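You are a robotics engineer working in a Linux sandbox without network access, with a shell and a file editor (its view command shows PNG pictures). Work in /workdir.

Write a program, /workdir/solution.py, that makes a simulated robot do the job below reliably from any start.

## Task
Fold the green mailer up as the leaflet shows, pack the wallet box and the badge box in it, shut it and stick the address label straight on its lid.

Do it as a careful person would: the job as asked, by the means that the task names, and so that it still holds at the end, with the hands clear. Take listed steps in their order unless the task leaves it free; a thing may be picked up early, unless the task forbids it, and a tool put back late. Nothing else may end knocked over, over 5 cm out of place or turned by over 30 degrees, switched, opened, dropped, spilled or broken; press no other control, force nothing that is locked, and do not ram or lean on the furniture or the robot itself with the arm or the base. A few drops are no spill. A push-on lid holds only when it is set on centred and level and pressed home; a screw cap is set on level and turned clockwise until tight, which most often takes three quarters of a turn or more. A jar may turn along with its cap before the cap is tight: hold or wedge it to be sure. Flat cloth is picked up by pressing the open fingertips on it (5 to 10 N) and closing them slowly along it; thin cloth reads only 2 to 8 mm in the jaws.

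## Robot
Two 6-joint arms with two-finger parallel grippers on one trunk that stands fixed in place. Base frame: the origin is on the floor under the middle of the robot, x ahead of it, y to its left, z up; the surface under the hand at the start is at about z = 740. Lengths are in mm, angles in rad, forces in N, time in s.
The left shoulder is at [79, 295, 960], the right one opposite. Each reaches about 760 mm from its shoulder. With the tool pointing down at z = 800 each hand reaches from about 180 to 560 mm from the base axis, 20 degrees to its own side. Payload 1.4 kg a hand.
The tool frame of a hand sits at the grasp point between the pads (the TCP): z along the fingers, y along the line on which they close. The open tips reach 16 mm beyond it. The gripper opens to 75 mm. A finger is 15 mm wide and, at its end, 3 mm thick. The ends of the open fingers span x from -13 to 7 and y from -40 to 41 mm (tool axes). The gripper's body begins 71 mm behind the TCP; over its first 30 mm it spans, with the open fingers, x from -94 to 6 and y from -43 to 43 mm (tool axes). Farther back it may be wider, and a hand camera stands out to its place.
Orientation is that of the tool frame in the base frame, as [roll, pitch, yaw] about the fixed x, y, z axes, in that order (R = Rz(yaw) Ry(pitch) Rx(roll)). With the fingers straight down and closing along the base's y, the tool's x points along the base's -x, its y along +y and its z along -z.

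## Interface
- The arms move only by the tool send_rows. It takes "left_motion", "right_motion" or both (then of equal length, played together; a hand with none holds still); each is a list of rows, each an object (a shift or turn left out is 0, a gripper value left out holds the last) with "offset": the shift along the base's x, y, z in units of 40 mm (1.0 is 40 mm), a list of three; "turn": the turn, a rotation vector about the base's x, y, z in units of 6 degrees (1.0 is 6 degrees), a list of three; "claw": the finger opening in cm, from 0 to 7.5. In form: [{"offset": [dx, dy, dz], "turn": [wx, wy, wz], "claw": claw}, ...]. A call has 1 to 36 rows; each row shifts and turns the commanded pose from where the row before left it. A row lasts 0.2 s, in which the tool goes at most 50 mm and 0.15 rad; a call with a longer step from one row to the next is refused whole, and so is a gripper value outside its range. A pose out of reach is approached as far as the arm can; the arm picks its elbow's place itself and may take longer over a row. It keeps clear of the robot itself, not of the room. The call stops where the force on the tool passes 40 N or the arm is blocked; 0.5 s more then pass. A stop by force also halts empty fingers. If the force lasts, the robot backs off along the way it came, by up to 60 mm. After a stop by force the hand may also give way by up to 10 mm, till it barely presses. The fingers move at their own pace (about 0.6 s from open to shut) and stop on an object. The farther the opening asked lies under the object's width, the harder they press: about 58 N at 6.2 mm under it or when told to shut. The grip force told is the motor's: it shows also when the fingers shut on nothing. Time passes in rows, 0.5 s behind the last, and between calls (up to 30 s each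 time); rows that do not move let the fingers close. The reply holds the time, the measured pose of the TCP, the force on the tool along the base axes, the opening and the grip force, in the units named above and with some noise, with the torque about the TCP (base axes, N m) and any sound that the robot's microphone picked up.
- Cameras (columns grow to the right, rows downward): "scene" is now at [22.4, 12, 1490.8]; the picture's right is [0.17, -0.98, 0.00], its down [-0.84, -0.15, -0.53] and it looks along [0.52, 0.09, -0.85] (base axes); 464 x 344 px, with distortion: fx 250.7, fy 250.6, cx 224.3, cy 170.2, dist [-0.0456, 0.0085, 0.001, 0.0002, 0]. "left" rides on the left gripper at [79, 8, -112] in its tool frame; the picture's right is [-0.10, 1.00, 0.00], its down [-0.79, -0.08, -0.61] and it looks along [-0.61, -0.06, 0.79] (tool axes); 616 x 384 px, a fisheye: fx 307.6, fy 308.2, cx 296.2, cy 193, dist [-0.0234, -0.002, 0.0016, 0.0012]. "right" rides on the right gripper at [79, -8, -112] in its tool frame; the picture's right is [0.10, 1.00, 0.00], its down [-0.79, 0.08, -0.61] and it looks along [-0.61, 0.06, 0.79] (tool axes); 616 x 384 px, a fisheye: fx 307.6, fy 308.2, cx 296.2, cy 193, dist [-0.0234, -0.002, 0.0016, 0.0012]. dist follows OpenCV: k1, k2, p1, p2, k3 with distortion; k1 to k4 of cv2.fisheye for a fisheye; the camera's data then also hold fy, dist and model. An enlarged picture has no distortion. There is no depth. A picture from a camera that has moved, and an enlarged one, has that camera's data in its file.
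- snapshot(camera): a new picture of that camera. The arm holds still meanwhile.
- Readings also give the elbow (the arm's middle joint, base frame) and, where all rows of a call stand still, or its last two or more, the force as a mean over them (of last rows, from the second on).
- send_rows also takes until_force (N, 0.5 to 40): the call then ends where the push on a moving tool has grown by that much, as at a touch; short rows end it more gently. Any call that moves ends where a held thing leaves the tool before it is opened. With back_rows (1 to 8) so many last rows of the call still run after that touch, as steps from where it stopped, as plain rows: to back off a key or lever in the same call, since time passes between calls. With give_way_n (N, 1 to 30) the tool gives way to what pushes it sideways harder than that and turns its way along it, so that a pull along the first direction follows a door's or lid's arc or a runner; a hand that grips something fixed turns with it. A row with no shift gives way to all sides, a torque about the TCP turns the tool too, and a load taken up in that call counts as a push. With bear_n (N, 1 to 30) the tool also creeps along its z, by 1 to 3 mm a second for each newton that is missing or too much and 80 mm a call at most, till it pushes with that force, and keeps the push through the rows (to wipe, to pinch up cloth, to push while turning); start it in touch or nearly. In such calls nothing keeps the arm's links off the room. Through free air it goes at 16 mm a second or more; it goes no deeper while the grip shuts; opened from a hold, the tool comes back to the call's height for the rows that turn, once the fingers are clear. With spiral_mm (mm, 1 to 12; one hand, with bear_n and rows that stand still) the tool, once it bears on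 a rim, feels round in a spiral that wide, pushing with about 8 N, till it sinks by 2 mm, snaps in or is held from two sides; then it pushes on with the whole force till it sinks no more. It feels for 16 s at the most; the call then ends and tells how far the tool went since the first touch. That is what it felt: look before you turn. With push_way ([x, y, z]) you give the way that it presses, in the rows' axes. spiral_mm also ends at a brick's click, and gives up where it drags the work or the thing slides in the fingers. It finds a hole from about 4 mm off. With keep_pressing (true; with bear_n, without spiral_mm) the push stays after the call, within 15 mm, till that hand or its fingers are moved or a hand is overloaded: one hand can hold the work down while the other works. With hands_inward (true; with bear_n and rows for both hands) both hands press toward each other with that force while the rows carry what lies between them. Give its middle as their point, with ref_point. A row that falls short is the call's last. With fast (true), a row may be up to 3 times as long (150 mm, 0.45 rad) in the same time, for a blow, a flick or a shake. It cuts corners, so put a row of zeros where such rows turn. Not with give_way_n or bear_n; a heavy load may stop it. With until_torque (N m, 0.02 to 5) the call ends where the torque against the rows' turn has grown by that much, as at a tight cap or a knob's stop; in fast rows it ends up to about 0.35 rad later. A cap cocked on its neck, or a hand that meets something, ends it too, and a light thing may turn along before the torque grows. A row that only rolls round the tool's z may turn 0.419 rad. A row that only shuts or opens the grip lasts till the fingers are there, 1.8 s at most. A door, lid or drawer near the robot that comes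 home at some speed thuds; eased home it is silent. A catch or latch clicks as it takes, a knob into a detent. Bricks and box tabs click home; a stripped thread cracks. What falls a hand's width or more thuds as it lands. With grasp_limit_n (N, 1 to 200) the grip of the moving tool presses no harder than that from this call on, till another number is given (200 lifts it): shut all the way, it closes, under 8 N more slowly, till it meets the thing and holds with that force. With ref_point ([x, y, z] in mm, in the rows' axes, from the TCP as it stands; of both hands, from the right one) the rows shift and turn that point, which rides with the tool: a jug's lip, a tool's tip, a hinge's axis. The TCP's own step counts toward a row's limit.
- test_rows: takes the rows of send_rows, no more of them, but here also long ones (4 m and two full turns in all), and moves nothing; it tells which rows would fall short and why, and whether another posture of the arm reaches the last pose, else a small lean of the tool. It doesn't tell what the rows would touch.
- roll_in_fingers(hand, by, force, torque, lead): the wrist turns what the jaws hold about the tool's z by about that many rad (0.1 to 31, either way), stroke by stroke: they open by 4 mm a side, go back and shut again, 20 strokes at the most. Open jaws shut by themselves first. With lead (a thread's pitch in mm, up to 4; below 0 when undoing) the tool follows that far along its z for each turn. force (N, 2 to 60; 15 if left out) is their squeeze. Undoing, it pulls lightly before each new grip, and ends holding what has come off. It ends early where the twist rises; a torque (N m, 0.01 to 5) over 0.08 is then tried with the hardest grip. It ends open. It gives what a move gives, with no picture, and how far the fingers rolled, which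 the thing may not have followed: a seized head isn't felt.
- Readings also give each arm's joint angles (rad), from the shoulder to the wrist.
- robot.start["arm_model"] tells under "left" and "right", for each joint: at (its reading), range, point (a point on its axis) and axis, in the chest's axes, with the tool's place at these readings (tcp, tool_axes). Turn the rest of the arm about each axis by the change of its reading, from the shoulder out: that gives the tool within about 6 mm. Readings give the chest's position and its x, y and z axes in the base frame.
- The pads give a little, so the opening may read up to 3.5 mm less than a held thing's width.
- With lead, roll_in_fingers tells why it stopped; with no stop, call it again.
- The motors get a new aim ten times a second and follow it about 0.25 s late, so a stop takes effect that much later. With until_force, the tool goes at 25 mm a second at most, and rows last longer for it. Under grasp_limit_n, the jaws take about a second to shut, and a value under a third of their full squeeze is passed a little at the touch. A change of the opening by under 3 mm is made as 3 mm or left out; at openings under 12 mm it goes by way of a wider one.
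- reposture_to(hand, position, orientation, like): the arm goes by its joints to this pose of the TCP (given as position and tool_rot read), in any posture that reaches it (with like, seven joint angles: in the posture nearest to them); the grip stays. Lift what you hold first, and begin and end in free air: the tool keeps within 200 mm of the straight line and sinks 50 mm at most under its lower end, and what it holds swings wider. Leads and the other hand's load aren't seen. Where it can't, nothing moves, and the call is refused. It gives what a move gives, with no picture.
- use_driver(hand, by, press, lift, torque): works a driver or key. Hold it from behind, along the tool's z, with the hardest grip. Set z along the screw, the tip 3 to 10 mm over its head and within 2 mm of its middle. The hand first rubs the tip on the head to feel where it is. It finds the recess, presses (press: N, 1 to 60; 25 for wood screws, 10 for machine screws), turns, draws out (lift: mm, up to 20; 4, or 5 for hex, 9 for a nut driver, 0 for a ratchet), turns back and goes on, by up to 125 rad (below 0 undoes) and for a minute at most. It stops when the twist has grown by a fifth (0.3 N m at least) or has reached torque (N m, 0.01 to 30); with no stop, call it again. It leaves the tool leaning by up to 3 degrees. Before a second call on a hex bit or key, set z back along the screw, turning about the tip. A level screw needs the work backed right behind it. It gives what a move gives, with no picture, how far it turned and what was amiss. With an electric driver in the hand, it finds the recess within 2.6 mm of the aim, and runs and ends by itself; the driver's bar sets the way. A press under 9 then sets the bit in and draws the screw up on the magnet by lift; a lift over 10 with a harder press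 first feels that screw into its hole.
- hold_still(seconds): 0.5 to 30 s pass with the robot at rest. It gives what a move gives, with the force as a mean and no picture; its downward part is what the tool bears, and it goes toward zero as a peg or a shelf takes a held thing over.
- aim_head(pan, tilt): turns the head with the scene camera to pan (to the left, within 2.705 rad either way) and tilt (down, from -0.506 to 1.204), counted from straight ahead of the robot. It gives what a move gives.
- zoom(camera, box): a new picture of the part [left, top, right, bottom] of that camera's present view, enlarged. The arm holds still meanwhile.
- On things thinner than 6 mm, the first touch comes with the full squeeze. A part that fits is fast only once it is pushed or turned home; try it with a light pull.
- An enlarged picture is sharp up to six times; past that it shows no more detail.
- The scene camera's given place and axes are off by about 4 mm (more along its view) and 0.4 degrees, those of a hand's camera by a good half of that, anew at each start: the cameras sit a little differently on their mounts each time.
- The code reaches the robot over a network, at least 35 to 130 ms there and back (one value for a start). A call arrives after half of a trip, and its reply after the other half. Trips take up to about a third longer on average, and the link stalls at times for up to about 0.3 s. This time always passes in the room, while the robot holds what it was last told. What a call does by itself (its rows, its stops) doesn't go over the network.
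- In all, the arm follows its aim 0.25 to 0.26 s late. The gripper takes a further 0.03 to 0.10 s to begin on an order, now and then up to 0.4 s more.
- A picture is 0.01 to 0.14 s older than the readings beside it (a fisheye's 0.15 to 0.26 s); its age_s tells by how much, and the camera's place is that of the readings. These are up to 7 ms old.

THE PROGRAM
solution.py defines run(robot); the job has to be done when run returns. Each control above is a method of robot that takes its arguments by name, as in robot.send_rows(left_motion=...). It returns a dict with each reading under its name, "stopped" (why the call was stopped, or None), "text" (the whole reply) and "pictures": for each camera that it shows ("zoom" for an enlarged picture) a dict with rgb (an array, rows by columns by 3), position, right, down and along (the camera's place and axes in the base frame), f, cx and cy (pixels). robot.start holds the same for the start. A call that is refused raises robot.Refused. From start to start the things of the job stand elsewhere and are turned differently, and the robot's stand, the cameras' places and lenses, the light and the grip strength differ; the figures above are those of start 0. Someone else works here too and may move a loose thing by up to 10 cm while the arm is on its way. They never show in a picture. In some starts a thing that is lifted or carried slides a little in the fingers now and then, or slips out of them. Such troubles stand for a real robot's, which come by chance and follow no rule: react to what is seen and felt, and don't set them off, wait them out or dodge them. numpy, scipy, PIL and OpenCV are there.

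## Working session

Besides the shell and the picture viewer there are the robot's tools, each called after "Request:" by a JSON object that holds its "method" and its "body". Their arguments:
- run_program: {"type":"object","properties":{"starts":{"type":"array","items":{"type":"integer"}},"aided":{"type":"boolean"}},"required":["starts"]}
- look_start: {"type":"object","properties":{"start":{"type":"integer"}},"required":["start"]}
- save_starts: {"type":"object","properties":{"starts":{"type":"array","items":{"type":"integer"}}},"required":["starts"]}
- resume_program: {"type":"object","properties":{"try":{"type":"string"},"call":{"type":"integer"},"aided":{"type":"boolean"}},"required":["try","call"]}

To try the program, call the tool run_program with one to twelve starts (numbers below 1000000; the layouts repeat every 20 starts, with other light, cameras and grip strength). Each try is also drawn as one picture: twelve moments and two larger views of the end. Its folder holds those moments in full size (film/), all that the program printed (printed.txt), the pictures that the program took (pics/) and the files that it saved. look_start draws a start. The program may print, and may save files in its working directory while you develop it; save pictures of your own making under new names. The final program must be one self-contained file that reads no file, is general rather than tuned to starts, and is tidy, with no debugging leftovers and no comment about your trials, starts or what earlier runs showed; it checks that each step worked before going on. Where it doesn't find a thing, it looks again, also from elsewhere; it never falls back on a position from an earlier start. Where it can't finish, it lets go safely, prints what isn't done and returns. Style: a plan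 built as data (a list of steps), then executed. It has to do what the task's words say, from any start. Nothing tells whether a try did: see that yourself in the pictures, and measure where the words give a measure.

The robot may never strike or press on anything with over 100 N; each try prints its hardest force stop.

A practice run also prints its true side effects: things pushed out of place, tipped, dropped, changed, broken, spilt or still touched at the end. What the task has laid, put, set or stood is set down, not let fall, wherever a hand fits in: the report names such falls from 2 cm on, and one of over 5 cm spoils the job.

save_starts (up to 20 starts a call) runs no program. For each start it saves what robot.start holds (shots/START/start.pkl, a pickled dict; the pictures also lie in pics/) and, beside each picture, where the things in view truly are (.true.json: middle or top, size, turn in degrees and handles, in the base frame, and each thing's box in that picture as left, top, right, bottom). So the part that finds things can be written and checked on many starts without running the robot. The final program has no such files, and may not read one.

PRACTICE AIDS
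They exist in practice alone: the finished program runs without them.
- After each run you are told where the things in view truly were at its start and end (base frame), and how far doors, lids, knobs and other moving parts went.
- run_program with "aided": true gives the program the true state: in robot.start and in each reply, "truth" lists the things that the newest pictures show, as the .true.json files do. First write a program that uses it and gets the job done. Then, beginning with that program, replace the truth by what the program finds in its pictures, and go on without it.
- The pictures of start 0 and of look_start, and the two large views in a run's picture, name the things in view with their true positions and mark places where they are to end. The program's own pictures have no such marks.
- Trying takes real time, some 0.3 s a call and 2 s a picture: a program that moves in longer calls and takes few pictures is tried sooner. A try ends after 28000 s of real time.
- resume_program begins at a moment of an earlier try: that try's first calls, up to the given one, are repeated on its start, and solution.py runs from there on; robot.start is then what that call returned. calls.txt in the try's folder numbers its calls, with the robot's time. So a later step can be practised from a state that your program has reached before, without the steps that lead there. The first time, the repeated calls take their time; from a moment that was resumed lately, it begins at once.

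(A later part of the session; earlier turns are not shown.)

```bash
cd /workdir; cat dev/h_plan.py
```

```text
# ---------------------------------------------------------------- the plan

class Step(NamedTuple):
    """Something to do: the act with its arguments, and how to see and to tell that it is done.

    done gets the hands and the number of tries made; without it, a step is done once its act has gone through."""
    what: str
    act: tuple
    done: object = None
    creases: tuple = ()
    place: tuple = None
    see: tuple = ()
    tries: int = 4


def folded(least, relent=0):
    """The check that one of some creases is folded as far as given; each try lowers the demand by some degrees."""
    return lambda hands, tries: any(hands.mailer.angles[name] >= angle - relent * tries for name, angle in least.items())


def parked(name):
    return lambda hands, tries: parking(hands, name, hands.things[name].frame[:3, 3]) < 25 * (1 + tries)


def packed(name):
    return lambda hands, tries: name not in hands.things


def latched(wall):
    return lambda hands, tries: wall in hands.latched


def pressed_home(hands, tries):
    return tries > 0 and hands.mailer.angles["lid"] >= 86


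def label_on_lid(hands, tries):
    return np.linalg.norm(gap(hands.label, hands.mailer.place @ ON_LID)[:3]) < 40


def make_plan():
    """The steps in groups. Within a group, a step that has come undone is done again."""
    middle, ears = (410, 10, -90), [f"{side} {end} ear" for side in SIDES for end in ("front", "back")]
    plan = [
        [Step("find the things and where the hands truly are", (survey,))],
        [Step(f"slide the {name} aside", (park, name), parked(name), see=(find_boxes,)) for name in GOODS],
        [Step("crease the front wall", (lift_edge, "front wall", (-30, 30, -45, 45), 45),
              folded({"front wall": 18}, 1), ("front wall",), (365, 20, -80)),
         Step("crease the left wing", (lift_edge, "left wing", (14,), 40),
              folded({"left wing": 15, "back wall": 30}, 1), ("left wing",), (365, 20, -80)),
         Step("stand the back wall up", (swing_wall, "back wall"),
              folded({"back wall": 76}, 3), ("back wall", "lid", "left wing", "right wing"), (380, 20, -80))],
        [Step("stand the front wall up", (swing_wall, "front wall"),
              folded({"front wall": 82}, 3), ("front wall", "left front ear", "right front ear"), (420, 15, -100))],
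        [Step(f"fold the {ear} in", (fold_ear, *ear.split()[:2]), folded({ear: 72}, 3), (ear,), (395, 10, -90)) for ear in ears]]
    for side in SIDES:
        outer, top, inner = walls = tuple(side_walls(side))
        plan.append([
            Step(f"crease the {inner}", (lift_edge, inner, (25, -25), 33, 0.5), folded({inner: 12, top: 9, outer: 15}, 1), (inner,), middle),
            *(Step(f"tip the {end} wall upright", (tip_wall, end), folded({f"{end} wall": least}, 4), (f"{end} wall",), middle)
              for end, least in (("back", 75), ("front", 80)) if side == "left"),
            Step(f"close the {side} side", (close_side, side), latched(outer), walls + tuple(ears), middle)])
    plan += [[Step(f"pack the {name}", (pack, name), packed(name), place=(385, 10, -90), see=(partial(look_for_box, name=name),))] for name in GOODS]
    bend = Step("bend the lid down", (bend_lid,), folded({"lid": 38}, 2), ("lid",), middle, (look_at_lid,))
    tuck = Step("tuck the flap in", (tuck_lid,), folded({"lid": 62}), ("lid",), middle, (look_at_lid,))
    press = Step("press the lid home", (press_lid,), pressed_home, ("lid",), middle, (look_at_lid,))
    lay = Step("lay the label on the lid", (lay_label,), label_on_lid, ("lid",), middle, (look_for_label,))
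    smooth = Step("smooth the label down", (smooth_label,), None, ("lid",), middle, (look_for_label, look_at_lid))
    tabs = [Step(f"fold the {tab}", (fold_tab, side, tab), folded({tab: least, "lid": 38}, 2), (tab, "lid"), middle)
            for side, tab, least in (("right", "flap", 62), ("left", "left wing", 89), ("right", "right wing", 89))]
    return plan + [[*tabs, bend, tuck, press], [lay, smooth, bend, tuck, press._replace(done=folded({"lid": 86}))]]


def survey(hands):
    hands.rig.move({side: [Mark(hands.home(side), 0)] * 2 for side in SIDES})
    find_blank(hands)
    calibrate(hands)
    find_label(hands)
    find_boxes(hands)


def attempt(hands, step):
    """Try a step once and look at what came of it. Tells whether its act went through."""
    before, through = hands.mailer, True
    try:
        for _ in range(4):
            if step.place is None or hands.pinch or not make_room(hands, step.place, *step.act):
                break
            hands.clear()
            look(hands)
        before = hands.mailer
        step.act[0](hands, *step.act[1:])
    except Trouble as trouble:
        print(f"Trying to {step.what}: {trouble}.")
        through = False
    hands.clear(upset=not through)
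    if before is not None:
        look(hands, before, step.creases)
    for see in step.see:
        see(hands)
    return through


def execute(hands, plan):
    """Work the groups off, taking each from the plan when all its steps are done."""
    while plan:
        tries, through = dict.fromkeys((step.what for step in plan[0]), 0), set()
        while step := next((step for step in plan[0] if not (
                step.done(hands, tries[step.what]) if step.done else step.what in through)), None):
            if tries[step.what] == step.tries:
                raise Trouble(f"{step.tries} tries to {step.what} have failed")
            for arm in hands.arms.values():
                arm.shunned = arm.shunned if tries[step.what] else []
            tries[step.what] += 1
            if attempt(hands, step):
                through.add(step.what)
        del plan[0]


def run(robot):
    hands, plan = Hands(Rig(robot)), make_plan()
    try:
        execute(hands, plan)
        print("The mailer is packed, shut and labelled.")
    except (Trouble, robot.Refused) as trouble:
        hands.clear(upset=True)
        print(f"Stopped, as {trouble}. Not done: {'; '.join(step.what for group in plan for step in group)}.")
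```

```bash
cd /workdir; cat dev/a_core.py
```

```text
import copy
import re
from functools import partial
from itertools import product
from typing import NamedTuple

import numpy as np
import cv2
from scipy.sparse.csgraph import dijkstra
from scipy.spatial.distance import cdist
from scipy.spatial.transform import Rotation

SIDES = ("left", "right")
TABLE = 740.0
UP = np.array([0.0, 0.0, 1.0])
TIP = np.array([1.5, 0.0, 16.0])


class Trouble(Exception):
    """A step could not be done or did not work."""


# ---------------------------------------------------------------- poses

def unit(v):
    v = np.asarray(v, float)
    return v / np.linalg.norm(v, axis=-1, keepdims=True)


def spin(axis, angle):
    """Rotation matrices about a unit axis (rad)."""
    x, y, z = axis
    k, angle = np.array([[0, -z, y], [z, 0, -x], [-y, x, 0]]), np.asarray(angle)[..., None, None]
    return np.eye(3) + np.sin(angle) * k + (1 - np.cos(angle)) * (k @ k)


def turn(axis, degrees):
    return spin(unit(axis), np.radians(degrees))


def from_vector(v):
    size = np.linalg.norm(v)
    return spin(np.asarray(v) / size, size) if size > 1e-12 else np.eye(3)


def to_vector(rot):
    return cv2.Rodrigues(np.ascontiguousarray(rot))[0].ravel() if np.trace(rot) < 2.9 else \
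        np.array([rot[2, 1] - rot[1, 2], rot[0, 2] - rot[2, 0], rot[1, 0] - rot[0, 1]]) \
        * (0.5 + (3 - np.trace(rot)) / 12)


def pose(place=(0, 0, 0), rot=np.eye(3)):
    t = np.zeros(np.broadcast_shapes(np.shape(place)[:-1], np.shape(rot)[:-2]) + (4, 4))
    t[..., :3, :3], t[..., :3, 3], t[..., 3, 3] = rot, place, 1
    return t


def holding(rot, own, place):
    """The poses with these rotations that put a point of their own at a place."""
    return pose(place - (rot @ np.asarray(own, float)[..., None])[..., 0], rot)


def about(point, axis, degrees):
    """The motion that turns about a line."""
    return holding(turn(axis, degrees), point, point)


def flat(x, y, yaw, z=TABLE):
    return pose(np.stack(np.broadcast_arrays(x, y, z), -1), turn(UP, yaw))


def yaw_of(t):
    return np.degrees(np.arctan2(t[1, 0], t[0, 0]))


def wrap(degrees, period=360.0):
    return (degrees + period / 2) % period - period / 2


def inv(t):
    return holding(np.swapaxes(t[..., :3, :3], -1, -2), t[..., :3, 3], 0)


def carry(t, points):
    points = np.asarray(points, float)
    shift = t[..., :3, 3] if points.ndim == 1 or t.ndim == 2 else t[..., None, :3, 3]
    return points @ np.swapaxes(t[..., :3, :3], -1, -2) + shift


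def gap(a, b):
    """Shift and turn that take pose a to pose b."""
    return np.r_[b[:3, 3] - a[:3, 3], to_vector(b[:3, :3] @ a[:3, :3].T)]


def nudged(t, d):
    return pose(t[:3, 3] + d[:3], from_vector(d[3:]) @ t[:3, :3])


def pointing(along=-UP, face=(-1, 0, 0)):
    """Tool rotations from the way the fingers point and the way the camera side faces."""
    z = unit(along)
    x = unit(face - (face * z).sum(-1, keepdims=True) * z)
    return np.stack(np.broadcast_arrays(x, np.cross(z, x), z), -1)


def hand(tip, along=-UP, face=(-1, 0, 0)):
    return holding(pointing(along, face), TIP, tip)


def raised(t, height):
    return pose((0, 0, height)) @ t


# ---------------------------------------------------------------- one arm

class Arm:
    """Kinematics of one arm, with what is known of its joint errors and friction."""

    JOINTS = [0, 1, 3, 4, 5, 6]
    LINKS, CRANK, WRIST = (20.0, 264.0, 252.14, 74.1), np.radians(13.77), np.array([-44.0, 0.0, -166.3])
    STIFFNESS = np.array([80, 80, 80, 10, 10, 10]) * 1000.0
    PLAY = np.radians([0.23, 0.13, 0.14, 0.15, 0.16, 0.27])
    DROOP = np.radians([0, 0, 0, 0.28, 0.12, 0.08])
    # The errors: joint offsets (6), the foot's shift and turn (6), the camera mount's (6), the amount of play.
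    USUAL = np.r_[np.zeros(18), 1.0]
    SPREAD = np.r_[np.radians([0.8, 0.8, 0.8, 2.5, 1.5, 3]), 4, 4, 2.5, np.radians([0.45, 0.45, 0.01]),
                   [1.0] * 3, np.radians([0.15] * 3), 0.35]

    def __init__(self, start, side):
        model, chest = start["arm_model"][side], np.array(start["chest position"])
        self.side = side
        self.sign = 1 if side == "left" else -1
        self.zero = np.array(model["at"])[self.JOINTS]
        self.limits = np.array(model["range"])[self.JOINTS]
        self.points = np.array(model["point"])[self.JOINTS] + chest
        self.axes = np.array([unit(a) for a in np.array(model["axis"])[self.JOINTS]])
        self.home = pose(model["tcp"] + chest, Rotation.from_matrix(np.transpose(model["tool_axes"])).as_matrix())
        joints = self.chain(np.zeros(6))[1]
        self.shoulder = np.r_[joints[0, :2], joints[1, 2]]
        self.errors = self.USUAL.copy()
        self.lag = np.radians([[0.35, 0.85, 0.75, 0.8, 0.65, 0.4]] * 2)
        self.way = np.zeros(6)
        self.command, self.adrift, self.trail, self.shunned = None, False, [], []
        self.read(start)
        self.restart()
        self.mount = inv(self.reading) @ View(start["pictures"][side]).pose

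    def read(self, reply):
        rot = Rotation.from_euler("xyz", reply[self.side + "_tool_rot"]).as_matrix()
        self.reading = pose(reply[self.side + "_position"], rot)
        self.q = self.solve(self.reading)[0]
        self.command = self.reading if self.command is None else self.command
        self.wound = self.solve(self.command)[0] - self.q
        self.slack = np.tanh(self.wound / (0.6 * self.lag.mean(0)))
        self.width = reply[self.side + "_width"]
        self.posture = list(reply[self.side + "_joint angles"])
        self.felt = np.array(reply[self.side + "_contact_force"])

    def chain(self, q):
        """The tool's pose, and a point and the direction of each joint's axis."""
        rot, shift = np.eye(3), np.zeros(3)
        points, axes = np.empty((6, 3)), np.empty((6, 3))
        for i in range(6):
            points[i], axes[i] = rot @ self.points[i] + shift, rot @ self.axes[i]
            rot = rot @ spin(self.axes[i], q[i] - self.zero[i])
            shift = points[i] - rot @ self.points[i]
        return pose(shift, rot) @ self.home, points, axes

    def solve(self, target):
        """Joint angles for tool poses, and how far (rad) they stay from their ends."""
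        x, z = target[..., :3, 0], target[..., :3, 2]
        wrist = carry(target, self.WRIST) - self.shoulder
        heading = np.arctan2(wrist[..., 1], wrist[..., 0])
        out = np.stack([np.cos(heading), np.sin(heading), 0 * heading], -1)
        pitch = np.arctan2((z * out).sum(-1), z[..., 2]) % (2 * np.pi)
        swing = np.arccos(np.clip(self.sign * (z * np.cross(out, UP)).sum(-1), -1, 1))
        under = np.cos(pitch)[..., None] * out - np.sin(pitch)[..., None] * UP
        roll = np.arctan2(self.sign * (x * np.cross(under, z)).sum(-1), (x * under).sum(-1))
        offset, upper, fore, last = self.LINKS
        r = np.hypot(wrist[..., 0], wrist[..., 1]) - offset - last * np.sin(pitch)
        h = wrist[..., 2] - last * np.cos(pitch)
        bend = np.arccos(np.clip((r * r + h * h - upper**2 - fore**2) / (2 * upper * fore), -1, 1))
        lean = np.arctan2(r, h) - np.arctan2(fore * np.sin(bend), upper + fore * np.cos(bend))
        q = np.stack([-self.sign * heading, lean, bend + self.CRANK, pitch - lean - bend - self.CRANK, swing, roll], -1)
        return q, np.minimum(np.minimum(q - self.limits[:, 0], self.limits[:, 1] - q).min(-1), 1.21 - np.abs(bend - 1.51))

    def forward(self, q):
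        """Tool poses for joint angles, and the places of shoulder, elbow, knuckle, wrist and wrist motor."""
        out = np.stack([np.cos(q[..., 0]), -self.sign * np.sin(q[..., 0]), 0 * q[..., 0]], -1)

        def link(pitch):
            return np.sin(pitch)[..., None] * out + np.cos(pitch)[..., None] * UP

        pitch, swing, roll = q[..., 1:4].sum(-1), q[..., 4:5], self.sign * q[..., 5:6]
        under = link(pitch + np.pi / 2)
        steps = [out, link(q[..., 1]), link(q[..., 1] + q[..., 2] - self.CRANK), link(pitch), under]
        joints = self.shoulder + np.cumsum(np.stack(steps, -2) * np.r_[self.LINKS, -55][:, None], -2)
        z = np.sin(swing) * link(pitch) + self.sign * np.cos(swing) * np.cross(out, UP)
        rot = pointing(z, np.cos(roll) * under + np.sin(roll) * np.cross(under, z))
        return holding(rot, self.WRIST, joints[..., 3, :]), joints

    def weight(self, q):
        """Rough gravity torque on each joint (N m)."""
        tool, points, axes = self.chain(q)
        masses = np.array([1.3, 1.0, 0.45, 0.4, 0.7])[:, None]
        middles = np.vstack([(points[1:4] + points[2:5]) / 2, points[5], carry(tool, (-35, 0, -95))])
        levers = [((middles[max(j - 1, 0):] - points[j]) * masses[max(j - 1, 0):]).sum(0) for j in range(6)]
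        return (axes * np.cross(levers, (0, 0, -0.00981))).sum(1)

    def true_joints(self, q, slack, errors):
        return q + errors[:6] + self.DROOP * np.tanh(self.weight(q) / 0.1) - errors[18] * self.PLAY * slack

    def foot(self, errors):
        """The motion from where the arm is said to be mounted to where it is."""
        return nudged(pose(self.points[0]), errors[6:12]) @ pose(-self.points[0])

    def true_tool(self, q, slack, errors):
        return self.foot(errors) @ self.chain(self.true_joints(q, slack, errors))[0]

    def tool(self):
        """Where the tool truly is."""
        return self.true_tool(self.q, self.slack, self.errors)

    def tip(self):
        return carry(self.tool(), TIP)

    def lens(self, errors=None):
        """The camera's pose in the tool frame."""
        return nudged(self.mount, (self.errors if errors is None else errors)[12:18])

    def miss(self):
        """From where the fingertips are to where they are wanted."""
        return carry(self.aim, TIP) - self.tip()

    def push(self):
        """The force that the fingertips exert, from how far the joints are wound up."""
        wound = self.wound - np.clip(self.wound, -self.lag[0], self.lag[1]) * 0.9
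        tool, points, axes = self.chain(self.q)
        levers = np.cross(axes, carry(tool, TIP) - points)
        return np.linalg.lstsq(levers / self.STIFFNESS[:, None], wound, rcond=None)[0]

    def order(self, target, force):
        """The command that takes the tool to a true pose, allowing for friction, play and a wanted push."""
        q = self.solve(inv(self.foot(self.errors)) @ target)[0]
        self.way = np.clip(self.way + (q - self.aim_q) / np.radians(0.15), -1, 1)
        self.aim, self.aim_q, self.wanted = target, q, force
        wind = self.way * np.where(self.way > 0, self.lag[1], self.lag[0]) + self.load
        tool, points, axes = self.chain(q)
        wind += np.cross(axes, carry(tool, TIP) - points) @ force / self.STIFFNESS
        motors = 2 * q - self.true_joints(q, np.tanh(wind / (0.6 * self.lag.mean(0))), self.errors) + wind
        return self.chain(np.clip(motors, self.limits[:, 0] + 0.02, self.limits[:, 1] - 0.02))[0]

    def row(self, command, claw):
        """The row that leads toward a command."""
        step = gap(self.command, command)
        step /= max(1, np.linalg.norm(step[:3]) / 49, np.linalg.norm(step[3:]) / 0.148)
        self.command = nudged(self.command, step)
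        self.trail.append(self.command)
        row = {"offset": (step[:3] / 40).tolist(), "turn": (np.degrees(step[3:]) / 6).tolist()}
        return row if claw is None else row | {"claw": claw / 10}

    def fall_short(self, row, lack):
        """A call has ended in a row, short of its end by so many mm and degrees."""
        back = gap(self.trail[row], self.trail[row - 1])
        sizes = np.array([np.linalg.norm(back[:3]), np.degrees(np.linalg.norm(back[3:]))])
        self.command = nudged(self.trail[row], back * min(1, sizes @ lack / (sizes @ sizes + 1e-9)))
        self.adrift = True

    def learn_friction(self):
        """After a move through free air: note how far each joint trails."""
        trail = self.wound - self.load
        for j in np.flatnonzero(np.abs(self.way) == 1):
            k = int(self.way[j] > 0)
            self.lag[k, j] += 0.3 * (np.clip(trail[j] * self.way[j], 0, 0.03) - self.lag[k, j])

    def restart(self):
        """Plan on from where the tool is."""
        self.aim_q = self.true_joints(self.q, self.slack, self.errors)
        self.aim = self.tool()
        self.load, self.wanted, self.claw = np.zeros(6), np.zeros(3), self.width


# ---------------------------------------------------------------- pictures

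class View:
    """A picture with its camera."""

    def __init__(self, picture):
        self.rgb = np.asarray(picture["rgb"])
        axes = np.column_stack([picture["right"], picture["down"], picture["along"]])
        self.pose = pose(picture["position"], Rotation.from_matrix(axes).as_matrix())
        self.focal = np.array([picture["f"], picture.get("fy", picture["f"])], float)
        self.centre = np.array([picture["cx"], picture["cy"]], float)
        self.model, self.dist = picture.get("model"), picture.get("dist")
        self.hidden = np.zeros(self.rgb.shape[:2], np.uint8)

    def project(self, points, camera=None):
        q = carry(inv(self.pose if camera is None else camera), points)
        d = self.dist
        if self.model == "fisheye":
            r = np.hypot(q[..., 0], q[..., 1]) + 1e-9
            t = np.minimum(np.arctan2(r, q[..., 2]), 1.6)
            xy = q[..., :2] * (t * (1 + d[0] * t**2 + d[1] * t**4 + d[2] * t**6 + d[3] * t**8) / r)[..., None]
        else:
            xy = q[..., :2] / np.maximum(q[..., 2:], 1.0)
            if self.model == "radial":
                x, y = xy[..., 0], xy[..., 1]
                r2 = x * x + y * y
                k = 1 + d[0] * r2 + d[1] * r2**2 + d[4] * r2**3
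                xy = np.stack([x * k + 2 * d[2] * x * y + d[3] * (r2 + 2 * x * x),
                               y * k + d[2] * (r2 + 2 * y * y) + 2 * d[3] * x * y], -1)
        return xy * self.focal + self.centre

    def colours(self, blur=0.7):
        """The picture as floats, with what the hands hide blanked out."""
        image = cv2.GaussianBlur(self.rgb.astype(np.float32), (0, 0), blur)
        image[self.hidden > 0] = np.nan
        return image

    def from_above(self, frame, xs, ys, z=0.0):
        """The picture laid out on a plane of a frame; rows follow ys and columns xs."""
        x, y = np.meshgrid(xs, ys)
        return sample(self.colours(), self.project(carry(frame, np.stack([x, y, 0 * x + z], -1))))


def sample(image, at):
    at = np.clip(at, -9, 9999).astype(np.float32)
    return cv2.remap(image, at[..., 0], at[..., 1], cv2.INTER_LINEAR,
                     borderMode=cv2.BORDER_CONSTANT, borderValue=(np.nan,) * 4)


def greenness(image):
    return (image[..., 1] - image[..., 0]) / (image.sum(-1) + 30)


# ---------------------------------------------------------------- both arms

class Mark(NamedTuple):
    """A tool pose to go to, with the opening and the push wanted there and the least rows to take."""
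    tool: np.ndarray
    claw: float = None
    force: tuple = (0, 0, 0)
    rows: int = 1
    gradual: bool = False


class Rig:
    """Moves the arms along true poses and takes pictures."""

    def __init__(self, robot):
        self.robot = robot
        self.arms = {side: Arm(robot.start, side) for side in SIDES}
        self.heard = ""
        self.head_error, self.pan = np.eye(4), None

    def note(self, reply):
        for arm in self.arms.values():
            if arm.side + "_position" in reply:
                arm.read(reply)
        self.heard += "".join(line for line in reply["text"].lower().splitlines() if "click" in line)
        return reply

    def orders_for(self, paths, step):
        """For each row of some paths: each arm's command and opening with what it aims at, and the mark headed for."""
        orders, heading_for = {side: [] for side in paths}, []
        for index, marks in enumerate(zip(*paths.values())):
            legs = [(self.arms[side], mark) for side, mark in zip(paths, marks)]
            shifts = [gap(arm.aim @ pose(TIP), mark.tool @ pose(TIP)) for arm, mark in legs]
            count = max(max(np.linalg.norm(d[:3]) / step, np.linalg.norm(d[3:]) / min(0.11, step / 150), mark.rows)
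                        for d, (_, mark) in zip(shifts, legs))
            shares = np.linspace(0, 1, int(np.ceil(count)) + 1)[1:]
            heading_for += [index] * len(shares)
            for d, (arm, mark) in zip(shifts, legs):
                tip, force, claw = arm.aim @ pose(TIP), arm.wanted, arm.claw
                for share in shares:
                    command = arm.order(nudged(tip, d * share) @ pose(-TIP), force + (mark.force - force) * share)
                    if mark.claw is not None:
                        arm.claw = claw + (mark.claw - claw) * (share if mark.gradual else 1)
                    orders[arm.side].append((command, None if mark.claw is None else arm.claw,
                                             arm.aim, arm.aim_q, arm.wanted))
        return orders, heading_for

    def move(self, paths, step=30.0, slips=0, **options):
        """Take each named hand through its marks, at most step mm a row; the hands reach their marks together.

        A call ends where something slides out of the jaws; so many slips are part of the move, which then goes on.
        It also goes on after rows that fall short by little."""
        paths = {side: [mark if isinstance(mark, Mark) else Mark(mark) for mark in path]
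                 for side, path in paths.items()}
        for side, path in paths.items():
            if self.arms[side].solve(np.array([mark.tool for mark in path]))[1].min() < -0.25:
                raise Trouble(f"the {side} hand can't reach that far")
        (orders, heading_for), sent = self.orders_for(paths, step), 0
        while sent < len(heading_for):
            motions = {}
            for arm in (self.arms[side] for side in paths):
                arm.trail = [arm.command]
                motions[arm.side + "_motion"] = [arm.row(*order[:2]) for order in orders[arm.side][sent:sent + 36]]
            reply = self.note(self.robot.send_rows(**motions, **options))
            if reply["stopped"]:
                holds = {side: Mark(arm.aim, force=arm.wanted, rows=4) for side, arm in self.arms.items()}
                for arm in self.arms.values():
                    arm.command, arm.adrift = arm.reading, True
                    arm.read(reply)
                    arm.restart()
                slip = re.search(r"row (\d+).*left the tool", reply["stopped"])
                if not (slip and slips):
                    self.give_up(paths, reply["stopped"])
                rest = {side: path[heading_for[sent + int(slip[1]) - 1]:] for side, path in paths.items()}
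                waiting = {side: [hold] * len(next(iter(rest.values()))) for side, hold in holds.items()}
                return self.move(waiting | rest, step, slips - 1, **options)
            short = re.search(r"(left|right) hand out of reach.*?row (\d+).*short by ([\d.]+) mm and ([\d.]+) rad",
                              reply["text"])
            sent += int(short[2]) if short else 36
            if short:
                lack = np.array([float(short[3]), np.degrees(float(short[4]))])
                for side in paths:
                    self.arms[side].fall_short(int(short[2]), lack * (side == short[1]))
                    self.arms[side].read(reply)
                if lack @ (1, 2) > 22 + 2 * np.linalg.norm(self.arms[short[1]].wanted):
                    for arm in (self.arms[side] for side in paths):
                        arm.aim, arm.aim_q, arm.wanted = orders[arm.side][sent - 1][2:]
                    self.give_up(paths, "cut short, with the " + short[0])

    def give_up(self, sides, why):
        """End a move that can't go on, and mark the postures so that another try takes others."""
        for side in sides:
            self.arms[side].shunned.append(self.arms[side].q)
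        raise Trouble("a move was " + why)

    def follow(self, paths, step=9.0, every_way=False, most=4, **options):
        """Push through marks against a load, up to most N harder or softer than they say as a hand trails or leads."""
        more = {side: np.zeros(3) for side in paths}
        for marks in zip(*paths.values()):
            ways = [np.asarray(mark.force) / (np.linalg.norm(mark.force) + 1e-9) for mark in marks]
            heeded = [np.eye(3) if every_way else np.outer(way, way) for way in ways]
            for _ in range(most):
                self.move({side: [mark._replace(force=mark.force + heed @ more[side])]
                           for side, mark, heed in zip(paths, marks, heeded)}, step, **options)
                trails = [heed @ self.arms[side].miss() for side, heed in zip(paths, heeded)]
                for side, heed, trail in zip(paths, heeded, trails):
                    more[side] = heed @ more[side] + 0.13 * trail
                    more[side] /= max(1, np.linalg.norm(more[side]) / most)
                if max(np.linalg.norm(trail) if every_way else trail @ way for trail, way in zip(trails, ways)) < 4:
                    break

    def anchor(self, side):
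        """In free air: a stop leaves the commanded pose unknown, so name one."""
        arm = self.arms[side]
        try:
            reply = self.robot.reposture_to(
                hand=side, position=arm.reading[:3, 3].tolist(), like=arm.posture,
                orientation=Rotation.from_matrix(arm.reading[:3, :3]).as_euler("xyz").tolist())
        except self.robot.Refused:
            return
        arm.command, arm.adrift = arm.reading, False
        self.note(reply)
        arm.restart()

    def wait(self, seconds):
        self.note(self.robot.hold_still(seconds=seconds))

    def settle(self, side, within=1.2, tries=3):
        """In free air: bring the fingertips closer to their aim."""
        arm = self.arms[side]
        for _ in range(tries):
            if np.linalg.norm(arm.miss()) < within:
                break
            short = arm.aim_q - arm.true_joints(arm.q, arm.slack, arm.errors)
            turn_back = (np.abs(short) > np.radians(0.12)) & (short * arm.way <= 0)
            arm.way[turn_back] = np.sign(short[turn_back]) * 0.8
            arm.load = np.where(turn_back, 0, arm.load + short * (short * arm.way > 0))
            self.move({side: [arm.aim]})

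    def aim_head(self, pan):
        if pan != self.pan:
            self.note(self.robot.aim_head(pan=pan, tilt=1.05))
            self.pan = pan

    def look(self, camera):
        view = View(self.note(self.robot.snapshot(camera=camera))["pictures"][camera])
        view.camera, view.told = camera, view.pose
        if camera == "scene":
            view.pose, self.scene = view.pose @ self.head_error, view
        else:
            view.pose = self.arms[camera].tool() @ self.arms[camera].lens()
        return view

    def zoom(self, view, points, margin=6):
        """An enlarged picture of the part of a view that holds the points."""
        at, size = view.project(points), np.array(view.rgb.shape[1::-1], float)
        low, high = at.min(0) - margin, at.max(0) + margin
        half = size * np.clip(((high - low) / size).max(), 1 / 6, 1) / 2
        middle = np.clip((low + high) / 2, half, size - half)
        reply = self.robot.zoom(camera=view.camera, box=np.r_[middle - half, middle + half].tolist())
        close = View(reply["pictures"]["zoom"])
        close.pose = view.pose @ inv(view.told) @ close.pose
        return close
```

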